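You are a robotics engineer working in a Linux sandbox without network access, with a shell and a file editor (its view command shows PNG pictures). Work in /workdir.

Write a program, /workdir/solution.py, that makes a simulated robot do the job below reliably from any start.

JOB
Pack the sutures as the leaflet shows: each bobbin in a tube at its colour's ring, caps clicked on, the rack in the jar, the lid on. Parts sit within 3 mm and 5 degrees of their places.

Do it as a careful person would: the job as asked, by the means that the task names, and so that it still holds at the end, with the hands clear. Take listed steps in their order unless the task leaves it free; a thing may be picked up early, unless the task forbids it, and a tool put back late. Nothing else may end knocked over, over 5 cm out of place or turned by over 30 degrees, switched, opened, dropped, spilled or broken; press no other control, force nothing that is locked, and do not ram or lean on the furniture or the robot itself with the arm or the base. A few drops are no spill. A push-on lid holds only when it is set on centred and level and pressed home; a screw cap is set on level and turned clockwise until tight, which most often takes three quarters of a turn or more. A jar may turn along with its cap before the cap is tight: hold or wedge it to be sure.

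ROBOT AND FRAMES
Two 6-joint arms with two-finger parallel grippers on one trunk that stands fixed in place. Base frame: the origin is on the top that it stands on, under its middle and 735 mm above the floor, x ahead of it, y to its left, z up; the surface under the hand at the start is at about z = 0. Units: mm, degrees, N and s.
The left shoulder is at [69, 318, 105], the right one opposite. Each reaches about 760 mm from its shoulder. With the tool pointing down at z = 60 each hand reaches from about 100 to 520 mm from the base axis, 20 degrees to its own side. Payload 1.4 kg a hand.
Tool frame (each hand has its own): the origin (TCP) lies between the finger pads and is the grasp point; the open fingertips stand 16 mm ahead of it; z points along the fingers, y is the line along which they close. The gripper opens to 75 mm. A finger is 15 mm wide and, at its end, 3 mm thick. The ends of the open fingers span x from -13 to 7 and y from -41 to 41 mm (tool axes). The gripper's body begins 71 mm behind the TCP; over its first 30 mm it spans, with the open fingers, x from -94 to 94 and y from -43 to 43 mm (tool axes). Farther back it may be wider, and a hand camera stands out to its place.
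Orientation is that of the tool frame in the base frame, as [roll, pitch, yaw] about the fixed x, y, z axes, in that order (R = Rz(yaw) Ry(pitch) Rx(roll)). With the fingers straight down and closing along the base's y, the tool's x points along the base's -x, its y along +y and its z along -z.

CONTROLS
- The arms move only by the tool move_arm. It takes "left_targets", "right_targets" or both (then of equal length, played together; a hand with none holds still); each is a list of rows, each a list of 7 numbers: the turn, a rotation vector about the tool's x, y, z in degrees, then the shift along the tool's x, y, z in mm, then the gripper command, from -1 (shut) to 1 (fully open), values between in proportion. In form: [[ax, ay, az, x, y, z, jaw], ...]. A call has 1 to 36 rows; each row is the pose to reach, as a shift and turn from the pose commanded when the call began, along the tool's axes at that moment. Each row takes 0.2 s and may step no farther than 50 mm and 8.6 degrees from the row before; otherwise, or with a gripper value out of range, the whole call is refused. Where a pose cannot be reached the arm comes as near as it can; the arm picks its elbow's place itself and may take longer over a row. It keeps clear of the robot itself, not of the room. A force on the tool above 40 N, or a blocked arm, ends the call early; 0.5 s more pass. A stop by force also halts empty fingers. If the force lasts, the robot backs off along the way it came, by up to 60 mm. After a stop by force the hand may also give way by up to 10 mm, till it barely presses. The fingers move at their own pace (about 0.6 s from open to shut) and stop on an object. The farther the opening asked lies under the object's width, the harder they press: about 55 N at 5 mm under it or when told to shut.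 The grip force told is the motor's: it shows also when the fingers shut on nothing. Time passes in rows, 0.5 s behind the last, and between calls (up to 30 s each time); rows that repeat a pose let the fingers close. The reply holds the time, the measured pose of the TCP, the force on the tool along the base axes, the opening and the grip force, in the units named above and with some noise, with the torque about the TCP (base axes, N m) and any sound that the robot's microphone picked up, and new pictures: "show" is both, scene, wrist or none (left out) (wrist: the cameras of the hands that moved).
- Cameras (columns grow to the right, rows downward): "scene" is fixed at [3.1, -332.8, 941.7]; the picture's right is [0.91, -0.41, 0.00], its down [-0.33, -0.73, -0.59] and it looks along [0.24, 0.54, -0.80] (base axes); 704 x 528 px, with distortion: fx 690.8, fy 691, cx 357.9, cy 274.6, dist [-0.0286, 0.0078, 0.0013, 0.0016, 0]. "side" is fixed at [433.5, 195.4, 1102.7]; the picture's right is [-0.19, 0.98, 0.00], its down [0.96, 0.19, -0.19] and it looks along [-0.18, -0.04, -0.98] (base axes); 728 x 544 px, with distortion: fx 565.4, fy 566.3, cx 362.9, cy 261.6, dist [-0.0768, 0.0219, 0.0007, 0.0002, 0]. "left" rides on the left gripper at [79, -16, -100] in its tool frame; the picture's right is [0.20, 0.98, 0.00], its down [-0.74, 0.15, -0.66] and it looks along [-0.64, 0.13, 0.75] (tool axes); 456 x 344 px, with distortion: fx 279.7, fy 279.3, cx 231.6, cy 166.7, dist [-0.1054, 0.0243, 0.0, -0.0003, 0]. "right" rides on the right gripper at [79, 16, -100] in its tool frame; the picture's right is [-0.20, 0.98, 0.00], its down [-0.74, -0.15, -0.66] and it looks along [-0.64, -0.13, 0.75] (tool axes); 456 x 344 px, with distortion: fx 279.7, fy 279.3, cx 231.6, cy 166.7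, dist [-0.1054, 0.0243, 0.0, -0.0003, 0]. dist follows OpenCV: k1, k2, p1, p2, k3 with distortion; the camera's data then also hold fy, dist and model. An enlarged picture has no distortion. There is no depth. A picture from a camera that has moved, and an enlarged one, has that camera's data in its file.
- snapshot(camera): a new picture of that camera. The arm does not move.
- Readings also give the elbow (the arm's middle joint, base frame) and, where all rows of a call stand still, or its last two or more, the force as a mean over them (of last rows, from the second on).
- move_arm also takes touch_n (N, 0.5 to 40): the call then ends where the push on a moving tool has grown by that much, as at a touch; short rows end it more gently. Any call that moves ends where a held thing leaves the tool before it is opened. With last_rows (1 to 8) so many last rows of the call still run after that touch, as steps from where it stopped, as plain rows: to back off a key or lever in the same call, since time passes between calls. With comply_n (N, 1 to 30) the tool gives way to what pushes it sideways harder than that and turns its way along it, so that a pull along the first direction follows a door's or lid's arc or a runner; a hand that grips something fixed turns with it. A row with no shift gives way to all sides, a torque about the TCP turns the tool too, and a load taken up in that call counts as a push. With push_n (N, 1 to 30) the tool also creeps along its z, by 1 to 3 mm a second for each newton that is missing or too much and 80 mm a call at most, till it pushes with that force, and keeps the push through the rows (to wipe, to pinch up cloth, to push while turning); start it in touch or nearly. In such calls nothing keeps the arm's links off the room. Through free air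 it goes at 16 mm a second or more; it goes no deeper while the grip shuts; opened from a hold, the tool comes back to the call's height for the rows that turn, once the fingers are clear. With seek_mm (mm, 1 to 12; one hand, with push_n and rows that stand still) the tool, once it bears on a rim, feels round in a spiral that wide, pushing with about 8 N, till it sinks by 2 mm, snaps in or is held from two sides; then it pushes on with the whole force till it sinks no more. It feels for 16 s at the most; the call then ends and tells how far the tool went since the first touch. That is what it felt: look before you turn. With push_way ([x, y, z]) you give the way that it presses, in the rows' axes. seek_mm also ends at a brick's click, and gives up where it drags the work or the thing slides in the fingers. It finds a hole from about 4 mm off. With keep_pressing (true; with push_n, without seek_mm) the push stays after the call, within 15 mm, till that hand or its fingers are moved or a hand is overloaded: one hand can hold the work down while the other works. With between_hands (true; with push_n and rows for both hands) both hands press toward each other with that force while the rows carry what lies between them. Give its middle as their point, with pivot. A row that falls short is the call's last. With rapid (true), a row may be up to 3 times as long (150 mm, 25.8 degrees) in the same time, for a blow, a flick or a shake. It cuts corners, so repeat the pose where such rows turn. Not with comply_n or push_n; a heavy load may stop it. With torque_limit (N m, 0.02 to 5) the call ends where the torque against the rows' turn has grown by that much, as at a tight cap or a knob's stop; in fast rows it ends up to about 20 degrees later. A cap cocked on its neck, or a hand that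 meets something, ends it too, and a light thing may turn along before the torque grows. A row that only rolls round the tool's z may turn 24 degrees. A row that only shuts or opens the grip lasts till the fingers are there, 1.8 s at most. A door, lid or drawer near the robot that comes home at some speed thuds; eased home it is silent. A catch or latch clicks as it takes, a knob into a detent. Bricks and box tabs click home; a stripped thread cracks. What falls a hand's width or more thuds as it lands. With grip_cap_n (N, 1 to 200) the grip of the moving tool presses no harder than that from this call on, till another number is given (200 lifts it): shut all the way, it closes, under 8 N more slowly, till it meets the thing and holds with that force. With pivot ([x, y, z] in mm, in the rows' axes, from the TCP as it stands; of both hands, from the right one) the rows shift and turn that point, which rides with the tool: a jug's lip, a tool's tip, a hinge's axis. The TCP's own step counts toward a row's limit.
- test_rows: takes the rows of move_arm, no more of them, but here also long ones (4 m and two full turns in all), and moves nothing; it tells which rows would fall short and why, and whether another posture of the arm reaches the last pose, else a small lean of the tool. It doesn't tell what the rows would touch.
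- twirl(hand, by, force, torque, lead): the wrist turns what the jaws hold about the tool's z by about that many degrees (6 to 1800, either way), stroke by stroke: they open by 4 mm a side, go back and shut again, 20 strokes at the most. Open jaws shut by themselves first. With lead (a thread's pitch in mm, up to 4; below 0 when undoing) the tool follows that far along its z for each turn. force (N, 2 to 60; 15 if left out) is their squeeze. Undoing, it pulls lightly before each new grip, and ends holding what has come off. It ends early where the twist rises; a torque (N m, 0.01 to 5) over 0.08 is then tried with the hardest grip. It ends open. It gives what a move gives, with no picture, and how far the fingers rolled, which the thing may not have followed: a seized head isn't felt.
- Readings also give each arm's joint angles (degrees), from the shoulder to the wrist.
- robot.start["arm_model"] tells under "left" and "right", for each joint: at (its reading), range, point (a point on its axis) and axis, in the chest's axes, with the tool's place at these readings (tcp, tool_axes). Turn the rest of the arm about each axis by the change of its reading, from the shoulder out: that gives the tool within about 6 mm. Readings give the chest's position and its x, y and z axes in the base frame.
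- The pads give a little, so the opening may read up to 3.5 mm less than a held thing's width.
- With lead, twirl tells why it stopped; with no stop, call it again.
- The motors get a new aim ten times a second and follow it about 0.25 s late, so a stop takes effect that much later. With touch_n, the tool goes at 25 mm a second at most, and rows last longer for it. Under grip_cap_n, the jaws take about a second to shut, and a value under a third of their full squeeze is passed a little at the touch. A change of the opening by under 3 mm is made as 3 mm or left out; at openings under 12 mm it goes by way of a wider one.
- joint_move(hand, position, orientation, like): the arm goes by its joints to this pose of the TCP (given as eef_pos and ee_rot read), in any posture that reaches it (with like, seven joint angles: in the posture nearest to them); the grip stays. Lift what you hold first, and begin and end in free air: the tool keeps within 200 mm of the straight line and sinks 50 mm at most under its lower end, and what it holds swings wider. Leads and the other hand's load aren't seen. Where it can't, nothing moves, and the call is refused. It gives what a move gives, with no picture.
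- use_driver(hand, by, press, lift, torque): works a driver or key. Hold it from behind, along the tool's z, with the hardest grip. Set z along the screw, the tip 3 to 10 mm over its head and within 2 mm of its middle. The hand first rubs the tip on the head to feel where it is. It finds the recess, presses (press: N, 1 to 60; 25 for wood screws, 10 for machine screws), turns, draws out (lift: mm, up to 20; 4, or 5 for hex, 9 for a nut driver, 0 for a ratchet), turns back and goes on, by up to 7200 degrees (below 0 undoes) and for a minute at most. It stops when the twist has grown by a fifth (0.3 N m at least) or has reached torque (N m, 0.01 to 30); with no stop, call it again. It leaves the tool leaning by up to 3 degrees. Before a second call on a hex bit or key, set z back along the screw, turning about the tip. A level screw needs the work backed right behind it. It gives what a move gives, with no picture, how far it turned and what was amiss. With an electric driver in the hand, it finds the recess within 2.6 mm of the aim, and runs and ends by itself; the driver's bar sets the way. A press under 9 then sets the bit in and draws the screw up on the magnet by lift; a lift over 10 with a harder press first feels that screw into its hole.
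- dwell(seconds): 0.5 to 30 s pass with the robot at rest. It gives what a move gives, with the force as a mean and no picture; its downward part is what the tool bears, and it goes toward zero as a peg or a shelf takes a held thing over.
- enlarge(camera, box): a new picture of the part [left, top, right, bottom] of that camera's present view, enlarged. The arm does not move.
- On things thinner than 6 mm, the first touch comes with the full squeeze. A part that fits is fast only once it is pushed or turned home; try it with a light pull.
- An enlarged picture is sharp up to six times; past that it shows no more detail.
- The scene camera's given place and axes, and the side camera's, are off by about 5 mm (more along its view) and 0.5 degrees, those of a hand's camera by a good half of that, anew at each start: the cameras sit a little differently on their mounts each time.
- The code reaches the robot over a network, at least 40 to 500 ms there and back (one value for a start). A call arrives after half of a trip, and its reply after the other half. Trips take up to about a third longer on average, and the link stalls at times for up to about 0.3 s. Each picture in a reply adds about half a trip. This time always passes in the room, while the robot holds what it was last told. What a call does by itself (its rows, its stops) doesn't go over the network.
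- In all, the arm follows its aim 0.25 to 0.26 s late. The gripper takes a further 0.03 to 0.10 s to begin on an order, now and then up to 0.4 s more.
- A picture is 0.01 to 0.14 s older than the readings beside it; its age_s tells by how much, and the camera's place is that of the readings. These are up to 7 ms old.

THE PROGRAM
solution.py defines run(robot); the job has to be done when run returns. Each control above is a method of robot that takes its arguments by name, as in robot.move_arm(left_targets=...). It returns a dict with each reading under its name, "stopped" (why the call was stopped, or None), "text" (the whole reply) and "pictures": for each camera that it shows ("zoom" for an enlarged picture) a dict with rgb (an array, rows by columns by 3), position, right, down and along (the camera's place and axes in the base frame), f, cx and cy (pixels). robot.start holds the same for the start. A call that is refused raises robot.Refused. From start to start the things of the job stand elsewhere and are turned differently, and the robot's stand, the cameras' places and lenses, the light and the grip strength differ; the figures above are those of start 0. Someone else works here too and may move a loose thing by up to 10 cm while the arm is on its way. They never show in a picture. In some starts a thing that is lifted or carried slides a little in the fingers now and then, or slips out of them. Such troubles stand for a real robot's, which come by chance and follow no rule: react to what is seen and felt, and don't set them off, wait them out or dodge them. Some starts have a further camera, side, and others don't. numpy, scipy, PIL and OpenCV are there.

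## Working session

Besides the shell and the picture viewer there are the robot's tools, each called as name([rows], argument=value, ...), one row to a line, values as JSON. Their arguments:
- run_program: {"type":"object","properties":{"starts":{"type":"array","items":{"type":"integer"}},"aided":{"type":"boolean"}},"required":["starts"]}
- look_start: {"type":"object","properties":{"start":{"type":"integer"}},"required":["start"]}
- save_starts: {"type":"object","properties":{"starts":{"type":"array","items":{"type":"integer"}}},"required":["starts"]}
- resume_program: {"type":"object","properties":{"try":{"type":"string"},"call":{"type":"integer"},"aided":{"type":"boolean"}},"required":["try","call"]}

Start 0 reads:
clock: 0.0
left_eef_pos: [187.2, 626.3, 118.9]
left_ee_rot: [179.5, -0.3, -179.9]
left_force: [0.0, 0.6, 0.2]
left_wrist_torque: [-0.03, -0.01, 0.02]
left_opening: 75.0
left_gripper_force: 0.0
left_joint angles: [-62.1, 21.1, 0.0, 80.9, 77.7, 90.5, -62.0]
left_elbow: [113.8, 402.1, 351.2]
right_eef_pos: [398.6, -297.8, 130.4]
right_ee_rot: [179.8, 0.2, 179.9]
right_force: [0.5, -0.2, 0.7]
right_wrist_torque: [0.03, -0.01, 0.02]
right_opening: 75.0
right_gripper_force: 0.0
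right_joint angles: [0.2, 24.9, 0.0, 72.9, 82.0, 89.8, 0.3]
right_elbow: [191.0, -299.0, 343.9]
chest position: [-0.0, -0.0, 105.1]
chest axes: [[1.0, 0.0, 0.0], [0.0, 1.0, 0.0], [0.0, 0.0, 1.0]]
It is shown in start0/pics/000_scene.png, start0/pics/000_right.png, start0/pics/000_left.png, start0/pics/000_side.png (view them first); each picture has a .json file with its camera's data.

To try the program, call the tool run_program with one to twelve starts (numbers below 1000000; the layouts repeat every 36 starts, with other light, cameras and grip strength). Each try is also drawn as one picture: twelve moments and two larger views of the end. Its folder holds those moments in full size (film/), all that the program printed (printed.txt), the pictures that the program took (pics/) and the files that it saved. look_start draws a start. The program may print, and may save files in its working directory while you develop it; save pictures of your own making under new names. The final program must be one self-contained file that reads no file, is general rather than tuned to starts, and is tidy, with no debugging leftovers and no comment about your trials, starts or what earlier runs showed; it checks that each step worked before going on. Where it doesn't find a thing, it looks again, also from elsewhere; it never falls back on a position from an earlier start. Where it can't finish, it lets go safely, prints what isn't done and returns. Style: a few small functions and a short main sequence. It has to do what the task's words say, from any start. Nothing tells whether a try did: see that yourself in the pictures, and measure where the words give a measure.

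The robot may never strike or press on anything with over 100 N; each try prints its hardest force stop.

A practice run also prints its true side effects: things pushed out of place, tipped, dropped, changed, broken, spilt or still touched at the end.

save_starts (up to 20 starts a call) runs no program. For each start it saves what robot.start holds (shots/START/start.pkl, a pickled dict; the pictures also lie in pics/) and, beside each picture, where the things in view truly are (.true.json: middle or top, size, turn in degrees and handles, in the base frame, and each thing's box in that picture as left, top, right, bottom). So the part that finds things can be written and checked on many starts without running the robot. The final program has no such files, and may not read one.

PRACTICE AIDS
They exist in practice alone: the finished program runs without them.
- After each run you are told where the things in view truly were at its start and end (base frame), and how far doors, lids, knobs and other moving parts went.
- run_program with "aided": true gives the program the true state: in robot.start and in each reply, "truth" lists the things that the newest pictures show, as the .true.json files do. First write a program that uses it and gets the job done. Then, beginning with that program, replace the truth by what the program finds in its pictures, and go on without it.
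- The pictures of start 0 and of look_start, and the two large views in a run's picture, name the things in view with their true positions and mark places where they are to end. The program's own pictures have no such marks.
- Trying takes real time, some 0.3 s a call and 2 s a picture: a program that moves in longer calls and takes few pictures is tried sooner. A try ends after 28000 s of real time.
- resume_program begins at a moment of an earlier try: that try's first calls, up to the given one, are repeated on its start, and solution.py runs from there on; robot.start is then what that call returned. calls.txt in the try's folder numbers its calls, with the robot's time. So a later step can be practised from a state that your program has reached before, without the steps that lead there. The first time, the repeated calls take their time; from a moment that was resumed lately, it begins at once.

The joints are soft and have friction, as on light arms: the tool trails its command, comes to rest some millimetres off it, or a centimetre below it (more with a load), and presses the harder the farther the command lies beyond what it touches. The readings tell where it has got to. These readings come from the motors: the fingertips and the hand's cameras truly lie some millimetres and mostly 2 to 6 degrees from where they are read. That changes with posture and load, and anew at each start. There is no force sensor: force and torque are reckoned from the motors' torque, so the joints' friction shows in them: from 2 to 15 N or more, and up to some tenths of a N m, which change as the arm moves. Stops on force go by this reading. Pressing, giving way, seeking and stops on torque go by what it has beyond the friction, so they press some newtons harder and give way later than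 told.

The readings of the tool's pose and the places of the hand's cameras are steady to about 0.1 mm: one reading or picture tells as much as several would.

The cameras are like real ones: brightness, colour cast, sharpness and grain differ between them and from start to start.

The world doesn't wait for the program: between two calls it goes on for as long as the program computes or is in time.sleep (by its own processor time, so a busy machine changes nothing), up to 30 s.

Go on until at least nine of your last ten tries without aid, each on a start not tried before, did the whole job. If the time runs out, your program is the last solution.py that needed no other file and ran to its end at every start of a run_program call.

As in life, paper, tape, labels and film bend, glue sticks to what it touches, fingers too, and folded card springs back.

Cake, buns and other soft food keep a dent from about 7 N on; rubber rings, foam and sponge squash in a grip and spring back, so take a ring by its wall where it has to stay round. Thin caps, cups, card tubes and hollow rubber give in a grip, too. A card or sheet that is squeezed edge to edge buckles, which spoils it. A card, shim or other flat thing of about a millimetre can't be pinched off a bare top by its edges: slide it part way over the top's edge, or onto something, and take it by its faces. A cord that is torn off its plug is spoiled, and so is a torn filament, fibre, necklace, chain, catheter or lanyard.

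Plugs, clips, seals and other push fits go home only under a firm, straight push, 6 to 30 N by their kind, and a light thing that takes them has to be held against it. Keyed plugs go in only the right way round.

```bash
cd /workdir; ls -laR . | head -50; cat start0/pics/*.json; nproc; free -g; python3 -c "import cv2, scipy, numpy; print(cv2.__version__, scipy.__version__, numpy.__version__)"; pip list 2>/dev/null
```

```text
.:
total 16
drwxr-xr-x  4 agent agent 4096 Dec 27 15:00 .
drwxr-xr-x 22 root  root  4096 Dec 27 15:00 ..
drwxr-xr-x  2 agent agent 4096 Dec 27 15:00 pics
drwxr-xr-x  3 agent agent 4096 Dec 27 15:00 start0

./pics:
total 8
drwxr-xr-x 2 agent agent 4096 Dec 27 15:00 .
drwxr-xr-x 4 agent agent 4096 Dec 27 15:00 ..

./start0:
total 12
drwxr-xr-x 3 agent agent 4096 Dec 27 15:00 .
drwxr-xr-x 4 agent agent 4096 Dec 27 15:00 ..
drwxr-xr-x 2 agent agent 4096 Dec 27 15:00 pics

./start0/pics:
total 1520
drwxr-xr-x 2 agent agent   4096 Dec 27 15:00 .
drwxr-xr-x 3 agent agent   4096 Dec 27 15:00 ..
-rw-r--r-- 1 agent agent    270 Jan  1  1970 000_left.json
-rw-r--r-- 1 agent agent 203352 Jan  1  1970 000_left.png
-rw-r--r-- 1 agent agent    272 Jan  1  1970 000_right.json
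-rw-r--r-- 1 agent agent 176725 Jan  1  1970 000_right.png
-rw-r--r-- 1 agent agent    272 Jan  1  1970 000_scene.json
-rw-r--r-- 1 agent agent 546006 Jan  1  1970 000_scene.png
-rw-r--r-- 1 agent agent    274 Jan  1  1970 000_side.json
-rw-r--r-- 1 agent agent 596256 Jan  1  1970 000_side.png
{"position": [108.9, 608.8, 218.7], "right": [-0.2034, 0.979, 0.0089], "down": [0.7418, 0.1482, 0.6541], "along": [0.6391, 0.1396, -0.7563], "f": 279.7, "cx": 231.6, "cy": 166.7, "fy": 279.3, "dist": [-0.1054, 0.0243, 0.0, -0.0003, 0], "model": "radial", "age_s": 0.029}{"position": [319.9, -281.3, 229.4], "right": [0.2048, 0.9788, 0.0029], "down": [0.7361, -0.156, 0.6587], "along": [0.6451, -0.1327, -0.7524], "f": 279.7, "cx": 231.6, "cy": 166.7, "fy": 279.3, "dist": [-0.1054, 0.0243, 0.0, -0.0003, 0], "model": "radial", "age_s": 0.049}{"position": [3.1, -332.8, 941.7], "right": [0.9115, -0.4112, 0.0], "down": [-0.3307, -0.7331, -0.5943], "along": [0.2444, 0.5417, -0.8042], "f": 690.8, "cx": 357.9, "cy": 274.6, "fy": 691.0, "dist": [-0.0286, 0.0078, 0.0013, 0.0016, 0], "model": "radial", "age_s": 0.095}{"position": [433.5, 195.4, 1102.7], "right": [-0.1907, 0.9817, 0.0], "down": [0.9644, 0.1873, -0.1868], "along": [-0.1834, -0.0356, -0.9824], "f": 565.4, "cx": 362.9, "cy": 261.6, "fy": 566.3, "dist": [-0.0768, 0.0219, 0.0007, 0.0002, 0], "model": "radial", "age_s": 0.046}2
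               total        used        free      shared  buff/cache   available
Mem:               3           0           3           0           0           3
Swap:              0           0           0
4.12.0 1.16.1 2.3.5
```

View /workdir/start0/pics/000_scene.png

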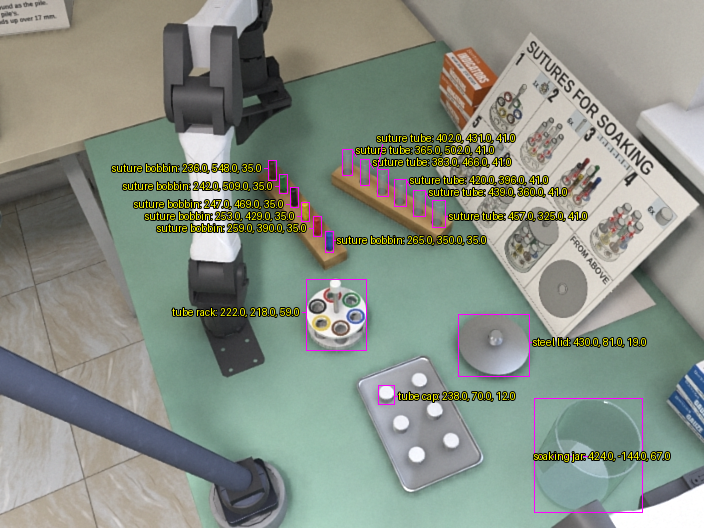

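View /workdir/start0/pics/000_side.png

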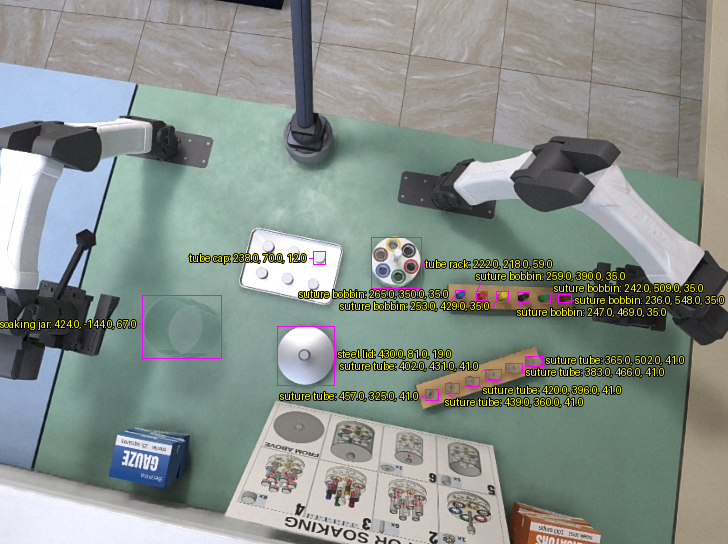

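View /workdir/start0/pics/000_left.png

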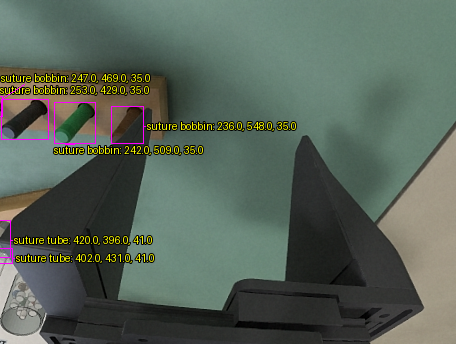

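View /workdir/start0/pics/000_right.png

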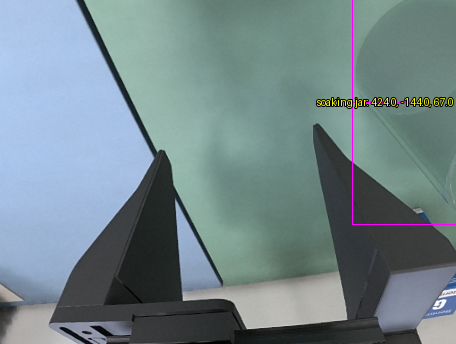

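save_starts(starts=[0,1,2,3,4,5,6,7,8,9,10,11,12,13,14,15,16,17,18,19])

```text
shots/0: start.pkl, pics/000_scene.true.json, pics/000_right.true.json, pics/000_left.true.json, pics/000_side.true.json
shots/1: start.pkl, pics/000_scene.true.json, pics/000_right.true.json, pics/000_left.true.json, pics/000_side.true.json
shots/2: start.pkl, pics/000_scene.true.json, pics/000_right.true.json, pics/000_left.true.json, pics/000_side.true.json
shots/3: start.pkl, pics/000_scene.true.json, pics/000_right.true.json, pics/000_left.true.json, pics/000_side.true.json
shots/4: start.pkl, pics/000_scene.true.json, pics/000_right.true.json, pics/000_left.true.json, pics/000_side.true.json
shots/5: start.pkl, pics/000_scene.true.json, pics/000_right.true.json, pics/000_left.true.json, pics/000_side.true.json
shots/6: start.pkl, pics/000_scene.true.json, pics/000_right.true.json, pics/000_left.true.json, pics/000_side.true.json
shots/7: start.pkl, pics/000_scene.true.json, pics/000_right.true.json, pics/000_left.true.json, pics/000_side.true.json
shots/8: start.pkl, pics/000_scene.true.json, pics/000_right.true.json, pics/000_left.true.json, pics/000_side.true.json
shots/9: start.pkl, pics/000_scene.true.json, pics/000_right.true.json, pics/000_left.true.json, pics/000_side.true.json
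shots/10: start.pkl, pics/000_scene.true.json, pics/000_right.true.json, pics/000_left.true.json, pics/000_side.true.json
shots/11: start.pkl, pics/000_scene.true.json, pics/000_right.true.json, pics/000_left.true.json, pics/000_side.true.json
shots/12: start.pkl, pics/000_scene.true.json, pics/000_right.true.json, pics/000_left.true.json, pics/000_side.true.json
shots/13: start.pkl, pics/000_scene.true.json, pics/000_right.true.json, pics/000_left.true.json, pics/000_side.true.json
shots/14: start.pkl, pics/000_scene.true.json, pics/000_right.true.json, pics/000_left.true.json, pics/000_side.true.json
shots/15: start.pkl, pics/000_scene.true.json, pics/000_right.true.json, pics/000_left.true.json, pics/000_side.true.json
shots/16: start.pkl, pics/000_scene.true.json, pics/000_right.true.json, pics/000_left.true.json, pics/000_side.true.json
shots/17: start.pkl, pics/000_scene.true.json, pics/000_right.true.json, pics/000_left.true.json, pics/000_side.true.json
shots/18: start.pkl, pics/000_scene.true.json, pics/000_right.true.json, pics/000_left.true.json, pics/000_side.true.json
shots/19: start.pkl, pics/000_scene.true.json, pics/000_right.true.json, pics/000_left.true.json, pics/000_side.true.json
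```

```bash
cd /workdir; ls shots/0 shots/0/pics; cat shots/0/pics/000_scene.true.json; echo; python3 -c "
import pickle
s=pickle.load(open('shots/0/start.pkl','rb'))
for k,v in s.items():
    if k=='pictures':
        for c,p in v.items(): print(c,{kk:(vv if kk!='rgb' else vv.shape) for kk,vv in p.items()})
    else: print(k,':',v)
"
```

```text
shots/0:
pics
start.pkl

shots/0/pics:
000_left.json
000_left.png
000_left.true.json
000_right.json
000_right.png
000_right.true.json
000_scene.json
000_scene.png
000_scene.true.json
000_side.json
000_side.png
000_side.true.json
{"time_s": 0.0, "things": [{"name": "tube rack", "centre": [222.0, 218.0, 59.0], "size": [94.0, 94.0, 118.0], "yaw": -71.0, "tilt": 0, "foot_top_z": [0.0, 118.0], "box": [306, 279, 366, 350]}, {"name": "suture tube", "centre": [365.0, 502.0, 41.0], "size": [17.0, 17.0, 72.0], "yaw": 28.0, "tilt": 0, "foot_top_z": [5.0, 77.0], "box": [342, 149, 352, 175]}, {"name": "suture bobbin", "centre": [253.0, 429.0, 35.0], "size": [12.0, 12.0, 60.0], "yaw": 8.0, "tilt": 0, "foot_top_z": [5.0, 65.0], "box": [301, 202, 309, 221]}, {"name": "suture tube", "centre": [383.0, 466.0, 41.0], "size": [17.0, 17.0, 72.0], "yaw": 28.0, "tilt": 0, "foot_top_z": [5.0, 77.0], "box": [360, 159, 369, 185]}, {"name": "suture bobbin", "centre": [236.0, 548.0, 35.0], "size": [12.0, 12.0, 60.0], "yaw": 8.0, "tilt": 0, "foot_top_z": [5.0, 65.0], "box": [268, 160, 276, 180]}, {"name": "suture tube", "centre": [402.0, 431.0, 41.0], "size": [17.0, 17.0, 72.0], "yaw": 28.0, "tilt": 0, "foot_top_z": [5.0, 77.0], "box": [377, 169, 388, 196]}, {"name": "suture bobbin", "centre": [265.0, 350.0, 35.0], "size": [12.0, 12.0, 60.0], "yaw": 8.0, "tilt": 0, "foot_top_z": [5.0, 65.0], "box": [325, 231, 333, 252]}, {"name": "suture tube", "centre": [420.0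, 396.0, 41.0], "size": [17.0, 17.0, 72.0], "yaw": 28.0, "tilt": 0, "foot_top_z": [5.0, 77.0], "box": [394, 179, 406, 206]}, {"name": "suture bobbin", "centre": [242.0, 509.0, 35.0], "size": [12.0, 12.0, 60.0], "yaw": 8.0, "tilt": 0, "foot_top_z": [5.0, 65.0], "box": [279, 174, 287, 193]}, {"name": "suture tube", "centre": [439.0, 360.0, 41.0], "size": [17.0, 17.0, 72.0], "yaw": 28.0, "tilt": 0, "foot_top_z": [5.0, 77.0], "box": [413, 190, 425, 216]}, {"name": "suture bobbin", "centre": [259.0, 390.0, 35.0], "size": [12.0, 12.0, 60.0], "yaw": 8.0, "tilt": 0, "foot_top_z": [5.0, 65.0], "box": [313, 216, 321, 236]}, {"name": "suture tube", "centre": [457.0, 325.0, 41.0], "size": [17.0, 17.0, 72.0], "yaw": 28.0, "tilt": 0, "foot_top_z": [5.0, 77.0], "box": [432, 200, 445, 227]}, {"name": "suture bobbin", "centre": [247.0, 469.0, 35.0], "size": [12.0, 12.0, 60.0], "yaw": 8.0, "tilt": 0, "foot_top_z": [5.0, 65.0], "box": [290, 187, 298, 207]}, {"name": "soaking jar", "centre": [424.0, -144.0, 67.0], "size": [107.0, 107.0, 134.0], "yaw": -14.0, "tilt": 0, "foot_top_z": [0.0, 134.0], "box": [534, 398, 642, 512]}, {"name": "steel lid", "centre": [430.0, 81.0, 19.0], "size": [110.0, 110.0, 38.0], "yaw": -9.0, "tilt": 0, "foot_top_z": [0.0, 38.0], "box": [458, 314, 529, 376]}, {"name": "tube cap", "centre": [238.0, 70.0, 12.0], "size": [22.0, 22.0, 16.0], "yaw": -2.0, "tilt": 0, "foot_top_z": [4.0, 20.0], "box": [378, 385, 394, 404]}]}
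stopped : None
text : clock: 0.0
left_eef_pos: [187.2, 626.3, 118.9]
left_ee_rot: [179.5, -0.3, -179.9]
left_force: [0.0, 0.6, 0.2]
left_wrist_torque: [-0.03, -0.01, 0.02]
left_opening: 75.0
left_gripper_force: 0.0
left_joint angles: [-62.1, 21.1, 0.0, 80.9, 77.7, 90.5, -62.0]
left_elbow: [113.8, 402.1, 351.2]
right_eef_pos: [398.6, -297.8, 130.4]
right_ee_rot: [179.8, 0.2, 179.9]
right_force: [0.5, -0.2, 0.7]
right_wrist_torque: [0.03, -0.01, 0.02]
right_opening: 75.0
right_gripper_force: 0.0
right_joint angles: [0.2, 24.9, 0.0, 72.9, 82.0, 89.8, 0.3]
right_elbow: [191.0, -299.0, 343.9]
chest position: [-0.0, -0.0, 105.1]
chest axes: [[1.0, 0.0, 0.0], [0.0, 1.0, 0.0], [0.0, 0.0, 1.0]]
clock : 0.0
left_eef_pos : [187.2, 626.3, 118.9]
left_ee_rot : [179.5, -0.3, -179.9]
left_force : [0.0, 0.6, 0.2]
left_wrist_torque : [-0.03, -0.01, 0.02]
left_opening : 75.0
left_gripper_force : 0.0
left_joint angles : [-62.1, 21.1, 0.0, 80.9, 77.7, 90.5, -62.0]
left_elbow : [113.8, 402.1, 351.2]
right_eef_pos : [398.6, -297.8, 130.4]
right_ee_rot : [179.8, 0.2, 179.9]
right_force : [0.5, -0.2, 0.7]
right_wrist_torque : [0.03, -0.01, 0.02]
right_opening : 75.0
right_gripper_force : 0.0
right_joint angles : [0.2, 24.9, 0.0, 72.9, 82.0, 89.8, 0.3]
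right_elbow : [191.0, -299.0, 343.9]
chest position : [-0.0, -0.0, 105.1]
chest axes : [[1.0, 0.0, 0.0], [0.0, 1.0, 0.0], [0.0, 0.0, 1.0]]
scene {'position': array([   3.1, -332.8,  941.7]), 'right': array([ 0.9115, -0.4112,  0.    ]), 'down': array([-0.3307, -0.7331, -0.5943]), 'along': array([ 0.2444,  0.5417, -0.8042]), 'f': 690.8, 'cx': 357.9, 'cy': 274.6, 'fy': 691.0, 'dist': array([-0.0286,  0.0078,  0.0013,  0.0016,  0.    ]), 'model': 'radial', 'age_s': 0.095, 'rgb': (528, 704, 3)}
right {'position': array([ 319.9, -281.3,  229.4]), 'right': array([0.2048, 0.9788, 0.0029]), 'down': array([ 0.7361, -0.156 ,  0.6587]), 'along': array([ 0.6451, -0.1327, -0.7524]), 'f': 279.7, 'cx': 231.6, 'cy': 166.7, 'fy': 279.3, 'dist': array([-0.1054,  0.0243,  0.    , -0.0003,  0.    ]), 'model': 'radial', 'age_s': 0.049, 'rgb': (344, 456, 3)}
left {'position': array([108.9, 608.8, 218.7]), 'right': array([-0.2034,  0.979 ,  0.0089]), 'down': array([0.7418, 0.1482, 0.6541]), 'along': array([ 0.6391,  0.1396, -0.7563]), 'f': 279.7, 'cx': 231.6, 'cy': 166.7, 'fy': 279.3, 'dist': array([-0.1054,  0.0243,  0.    , -0.0003,  0.    ]), 'model': 'radial', 'age_s': 0.029, 'rgb': (344, 456, 3)}
side {'position': array([ 433.5,  195.4, 1102.7]), 'right': array([-0.1907,  0.9817,  0.    ]), 'down': array([ 0.9644,  0.1873, -0.1868]), 'along': array([-0.1834, -0.0356, -0.9824]), 'f': 565.4, 'cx': 362.9, 'cy': 261.6, 'fy': 566.3, 'dist': array([-0.0768,  0.0219,  0.0007,  0.0002,  0.    ]), 'model': 'radial', 'age_s': 0.046, 'rgb': (544, 728, 3)}
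arm_model : {'left': {'at': [-62.1, 21.11, 0.0, 80.91, 77.68, 90.5, -62.04], 'range': [[-148.0, 173.0], [-88.0, 118.0], [0.0, 0.0], [2.0, 175.0], [-88.0, 88.0], [2.0, 178.0], [-118.0, 118.0]], 'point': [[60.0, 300.0, -40.9], [69.4, 317.7, 0.0], [69.4, 317.7, 0.0], [113.9, 401.7, 246.3], [231.9, 624.5, 254.0], [250.5, 659.8, 180.2], [231.8, 625.2, 144.7]], 'axis': [[0.0, 0.0, -1.0], [-0.8837, 0.468, 0.0], [0.0, 0.0, 0.0], [-0.8837, 0.468, 0.0], [-0.8837, 0.468, 0.0], [0.468, 0.8837, 0.0053], [0.0052, -0.0087, 0.9999]], 'slides': [False, False, False, False, False, False, False], 'tcp': [187.2, 626.3, 13.9], 'tool_axes': [[-1.0, -0.0011, 0.0052], [-0.0011, 1.0, 0.0087], [-0.0052, 0.0087, -0.9999]]}, 'right': {'at': [0.24, 24.9, 0.0, 72.88, 82.03, 89.83, 0.33], 'range': [[-148.0, 173.0], [-88.0, 118.0], [0.0, 0.0], [2.0, 175.0], [-88.0, 88.0], [2.0, 178.0], [-118.0, 118.0]], 'point': [[60.0, -300.0, -40.9], [80.0, -299.9, 0.0], [80.0, -299.9, 0.0], [191.2, -299.4, 239.5], [442.0, -298.4, 265.7], [481.8, -298.3, 191.9], [442.4, -298.3, 156.4]], 'axis': [[0.0, 0.0, 1.0], [-0.0041, 1.0, 0.0], [0.0, 0.0, 0.0], [-0.0041, 1.0, 0.0], [-0.0041, 1.0, 0.0], [-1.0, -0.0041, -0.0031], [0.0031, 0.003, -1.0]], 'slides': [False, False, False, False, False, False, False], 'tcp': [398.8, -297.9, 25.3], 'tool_axes': [[-1.0, 0.0016, -0.0031], [0.0016, 1.0, 0.003], [0.0031, 0.003, -1.0]]}}
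```

View /workdir/shots/0/pics/000_scene.png

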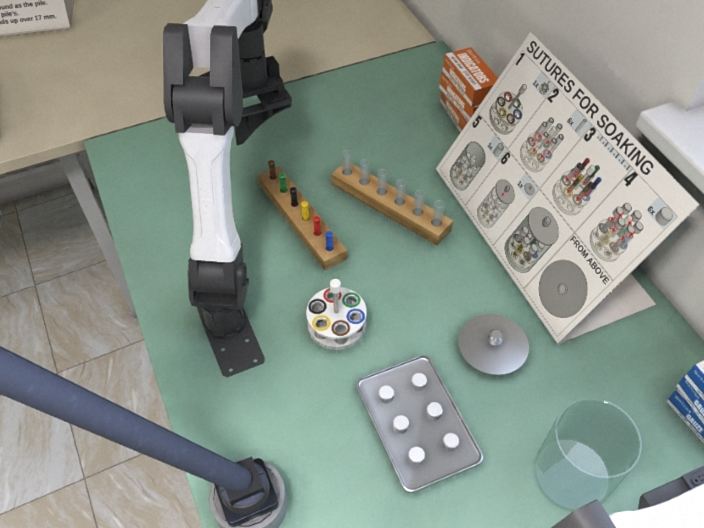

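save_starts(starts=[20,21,22,23,24,25,26,27,28,29,30,31,32,33,34,35])

```text
shots/20: start.pkl, pics/000_scene.true.json, pics/000_right.true.json, pics/000_left.true.json, pics/000_side.true.json
shots/21: start.pkl, pics/000_scene.true.json, pics/000_right.true.json, pics/000_left.true.json, pics/000_side.true.json
shots/22: start.pkl, pics/000_scene.true.json, pics/000_right.true.json, pics/000_left.true.json, pics/000_side.true.json
shots/23: start.pkl, pics/000_scene.true.json, pics/000_right.true.json, pics/000_left.true.json, pics/000_side.true.json
shots/24: start.pkl, pics/000_scene.true.json, pics/000_right.true.json, pics/000_left.true.json, pics/000_side.true.json
shots/25: start.pkl, pics/000_scene.true.json, pics/000_right.true.json, pics/000_left.true.json, pics/000_side.true.json
shots/26: start.pkl, pics/000_scene.true.json, pics/000_right.true.json, pics/000_left.true.json, pics/000_side.true.json
shots/27: start.pkl, pics/000_scene.true.json, pics/000_right.true.json, pics/000_left.true.json, pics/000_side.true.json
shots/28: start.pkl, pics/000_scene.true.json, pics/000_right.true.json, pics/000_left.true.json, pics/000_side.true.json
shots/29: start.pkl, pics/000_scene.true.json, pics/000_right.true.json, pics/000_left.true.json, pics/000_side.true.json
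shots/30: start.pkl, pics/000_scene.true.json, pics/000_right.true.json, pics/000_left.true.json, pics/000_side.true.json
shots/31: start.pkl, pics/000_scene.true.json, pics/000_right.true.json, pics/000_left.true.json, pics/000_side.true.json
shots/32: start.pkl, pics/000_scene.true.json, pics/000_right.true.json, pics/000_left.true.json, pics/000_side.true.json
shots/33: start.pkl, pics/000_scene.true.json, pics/000_right.true.json, pics/000_left.true.json, pics/000_side.true.json
shots/34: start.pkl, pics/000_scene.true.json, pics/000_right.true.json, pics/000_left.true.json, pics/000_side.true.json
shots/35: start.pkl, pics/000_scene.true.json, pics/000_right.true.json, pics/000_left.true.json, pics/000_side.true.json
```

```bash
cd /workdir; mkdir -p dev view; cat > dev/mont.py <<'E'
import pickle,cv2,numpy as np,sys
def load(i): return pickle.load(open(f'/workdir/shots/{i}/start.pkl','rb'))
def mont(ims,cols,w=None):
    if w: ims=[cv2.resize(i,(w,int(round(i.shape[0]*w/i.shape[1]))),interpolation=cv2.INTER_AREA if w<i.shape[1] else cv2.INTER_CUBIC) for i in ims]
    H=max(i.shape[0] for i in ims);W=max(i.shape[1] for i in ims)
    rows=(len(ims)+cols-1)//cols
    o=np.zeros((rows*H,cols*W,3),np.uint8)
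    for k,i in enumerate(ims):
        o[k//cols*H:k//cols*H+i.shape[0],k%cols*W:k%cols*W+i.shape[1]]=i
    return o
if __name__=='__main__':
    for b in range(3):
        ims=[]
        for i in range(b*12,b*12+12):
            im=load(i)['pictures']['scene']['rgb'][...,::-1].copy()
            cv2.putText(im,str(i),(10,40),0,1.2,(0,0,255),3); ims.append(im)
        cv2.imwrite(f'/workdir/view/m{b}.png',mont(ims,4,480))
E
sleep 20; python3 dev/mont.py; python3 - <<'E'
import sys; sys.path.insert(0,'/workdir/dev')
from mont import *
import json
for i in range(36):
    s=load(i); p=s['pictures']
    print(i,list(p),p['scene']['position'],p['scene']['rgb'].shape,p['scene']['f'],p['left']['rgb'].shape,p['left']['f'],s['left_eef_pos'],s['right_eef_pos'],s['chest position'])
E
```

```text
0 ['scene', 'right', 'left', 'side'] [   3.1 -332.8  941.7] (528, 704, 3) 690.8 (344, 456, 3) 279.7 [187.2, 626.3, 118.9] [398.6, -297.8, 130.4] [-0.0, -0.0, 105.1]
1 ['scene', 'right', 'left', 'side'] [-194.  -652.7 1108.8] (528, 704, 3) 703.2 (344, 456, 3) 279.7 [158.3, 539.8, 132.0] [398.6, -298.0, 130.8] [0.1, 0.0, 105.0]
2 ['scene', 'right', 'left', 'side'] [-110.3 -427.5  809.2] (528, 704, 3) 700.7 (344, 456, 3) 279.7 [400.2, 297.8, 111.5] [399.3, -298.2, 130.7] [-0.1, 0.1, 104.8]
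3 ['scene', 'right', 'left', 'side'] [-260.5  968.1 1011.7] (528, 704, 3) 703.2 (344, 456, 3) 279.7 [396.9, 298.5, 131.7] [397.5, -298.2, 130.9] [-0.0, 0.1, 104.9]
4 ['scene', 'right', 'left', 'side'] [-124.2 -439.2  851.6] (528, 704, 3) 653.5 (344, 456, 3) 279.7 [158.7, 540.0, 133.7] [398.1, -297.9, 128.9] [-0.2, 0.0, 105.0]
5 ['scene', 'right', 'left', 'side'] [-410.8 1123.3 1236.3] (528, 704, 3) 703.2 (344, 456, 3) 279.7 [399.8, 297.8, 110.1] [309.0, -297.9, 130.1] [0.0, 0.1, 105.0]
6 ['scene', 'right', 'left', 'side'] [-305.9 -495.9  676.6] (528, 704, 3) 562.8 (344, 456, 3) 279.7 [398.3, 297.4, 131.3] [398.5, -297.8, 131.0] [0.0, 0.0, 105.0]
7 ['scene', 'right', 'left', 'side'] [ -81.8 -422.2  886.5] (528, 704, 3) 703.2 (344, 456, 3) 279.7 [398.3, 297.7, 131.3] [398.1, -298.0, 130.9] [0.1, 0.0, 104.9]
8 ['scene', 'right', 'left', 'side'] [-144.1 -505.6  740.2] (528, 704, 3) 703.2 (344, 456, 3) 279.7 [158.5, 539.4, 131.0] [399.4, -297.7, 130.8] [0.1, -0.1, 104.9]
9 ['scene', 'right', 'left', 'side'] [-101.5 1057.2  981. ] (528, 704, 3) 703.2 (344, 456, 3) 279.7 [399.4, 297.8, 112.4] [400.0, -297.8, 129.8] [0.0, 0.0, 105.0]
10 ['scene', 'right', 'left', 'side'] [463.3 885.9 643.8] (528, 704, 3) 609.1 (344, 456, 3) 279.7 [387.6, 219.6, 134.5] [397.4, -298.0, 131.3] [-0.3, -0.2, 105.1]
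11 ['scene', 'right', 'left', 'side'] [ -26.8 -369.1  910.8] (528, 704, 3) 662.6 (344, 456, 3) 279.7 [158.6, 539.3, 132.5] [398.3, -297.9, 130.7] [-0.0, -0.1, 105.0]
12 ['scene', 'right', 'left', 'side'] [  64.1 -400.2  905.3] (528, 704, 3) 521.9 (344, 456, 3) 279.7 [187.4, 626.2, 120.3] [397.8, -297.9, 129.7] [-0.1, -0.1, 105.2]
13 ['scene', 'right', 'left', 'side'] [ -73.6 1052.3 1006.6] (528, 704, 3) 703.2 (344, 456, 3) 279.7 [398.2, 298.3, 133.9] [397.4, -297.9, 131.2] [0.1, -0.2, 105.1]
14 ['scene', 'right', 'left', 'side'] [  433.  -1288.2   909.4] (528, 704, 3) 703.2 (344, 456, 3) 279.7 [299.8, 242.3, 135.3] [398.2, -297.9, 130.7] [-0.1, 0.0, 105.1]
15 ['scene', 'right', 'left', 'side'] [-103.8 -599.5  690.9] (528, 704, 3) 649.1 (344, 456, 3) 279.7 [158.6, 539.7, 131.6] [398.1, -297.9, 131.1] [0.0, -0.0, 105.0]
16 ['scene', 'right', 'left', 'side'] [ -23.1 -360.4  916.4] (528, 704, 3) 652.0 (344, 456, 3) 279.7 [398.2, 297.9, 132.7] [398.6, -297.7, 130.8] [-0.0, 0.0, 105.0]
17 ['scene', 'right', 'left', 'side'] [-102.6 -383.   829.9] (528, 704, 3) 679.4 (344, 456, 3) 279.7 [398.1, 297.5, 131.6] [398.2, -297.8, 130.8] [0.3, 0.0, 105.1]
18 ['scene', 'right', 'left', 'side'] [-248.2 -789.8  948.6] (528, 704, 3) 703.2 (344, 456, 3) 279.7 [158.0, 539.2, 133.5] [398.1, -298.0, 136.9] [-0.0, -0.1, 104.9]
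19 ['scene', 'right', 'left', 'side'] [  43.6 -431.8  897.4] (528, 704, 3) 649.5 (344, 456, 3) 279.7 [158.7, 539.5, 130.9] [398.3, -298.3, 130.9] [-0.1, 0.1, 105.2]
20 ['scene', 'right', 'left', 'side'] [-118.2 -694.9 1105. ] (528, 704, 3) 703.2 (344, 456, 3) 279.7 [397.4, 297.9, 131.7] [398.3, -298.2, 130.8] [0.2, 0.1, 104.9]
21 ['scene', 'right', 'left', 'side'] [-171.1 -589.4  765.3] (528, 704, 3) 703.2 (344, 456, 3) 279.7 [400.0, 297.8, 115.8] [307.2, -298.1, 130.6] [0.1, 0.1, 104.9]
22 ['scene', 'right', 'left', 'side'] [ -81.9 -378.   919.4] (528, 704, 3) 621.0 (344, 456, 3) 279.7 [397.7, 297.7, 130.7] [399.2, -297.9, 130.6] [0.0, 0.0, 104.9]
23 ['scene', 'right', 'left', 'side'] [-125.1  771.8  615.6] (528, 704, 3) 652.3 (344, 456, 3) 279.7 [396.7, 297.8, 129.2] [399.9, -298.0, 130.2] [0.0, 0.1, 104.9]
24 ['scene', 'right', 'left', 'side'] [  616.2 -1164.3   989.6] (528, 704, 3) 703.2 (344, 456, 3) 279.7 [298.9, 242.6, 135.3] [397.1, -297.6, 135.5] [0.2, 0.2, 104.9]
25 ['scene', 'right', 'left', 'side'] [ -42.5 -370.2  881.7] (528, 704, 3) 640.9 (344, 456, 3) 279.7 [158.1, 539.6, 131.6] [398.6, -298.1, 130.8] [-0.0, -0.0, 105.0]
26 ['scene', 'right', 'left', 'side'] [  536.1 -1106.1   705.5] (528, 704, 3) 636.9 (344, 456, 3) 279.7 [300.9, 242.1, 131.7] [306.7, -298.3, 132.5] [-0.0, -0.1, 104.9]
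27 ['scene', 'right', 'left', 'side'] [-223.7  291.4  780. ] (528, 704, 3) 703.2 (344, 456, 3) 279.7 [307.5, 297.8, 131.3] [398.3, -297.9, 130.8] [-0.0, 0.1, 105.0]
28 ['scene', 'right', 'left', 'side'] [-268.5 -463.4  667.7] (528, 704, 3) 572.1 (344, 456, 3) 279.7 [186.6, 625.2, 122.2] [397.6, -298.0, 105.0] [-0.0, 0.0, 105.0]
29 ['scene', 'right', 'left', 'side'] [-175.5 -286.8  925.4] (528, 704, 3) 703.2 (344, 456, 3) 279.7 [158.2, 539.8, 125.6] [399.0, -297.9, 125.8] [0.1, 0.1, 104.9]
30 ['scene', 'right', 'left', 'side'] [-313.5  159.8  776.9] (528, 704, 3) 703.2 (344, 456, 3) 279.7 [308.5, 297.5, 131.2] [398.7, -297.7, 130.9] [0.1, 0.1, 105.0]
31 ['scene', 'right', 'left', 'side'] [  37.4 -380.8  909. ] (528, 704, 3) 660.6 (344, 456, 3) 279.7 [397.9, 297.7, 131.9] [398.3, -298.4, 131.0] [-0.1, -0.0, 105.0]
32 ['scene', 'right', 'left', 'side'] [-224.4 -456.2  718.7] (528, 704, 3) 703.2 (344, 456, 3) 279.7 [396.5, 297.7, 131.7] [397.7, -298.2, 131.0] [0.0, 0.1, 105.0]
33 ['scene', 'right', 'left', 'side'] [-166.5 -348.9  846.9] (528, 704, 3) 659.8 (344, 456, 3) 279.7 [398.8, 297.5, 122.1] [398.8, -298.0, 130.9] [-0.0, 0.2, 105.0]
34 ['scene', 'right', 'left', 'side'] [ 298.9 1267.5  846. ] (528, 704, 3) 703.2 (344, 456, 3) 279.7 [399.0, 297.7, 121.5] [399.7, -298.0, 130.4] [0.1, -0.0, 105.0]
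35 ['scene', 'right', 'left', 'side'] [-122.7  380.8 1404.9] (528, 704, 3) 703.2 (344, 456, 3) 279.7 [398.7, 297.8, 131.4] [399.1, -297.8, 130.9] [0.1, 0.1, 105.0]
```

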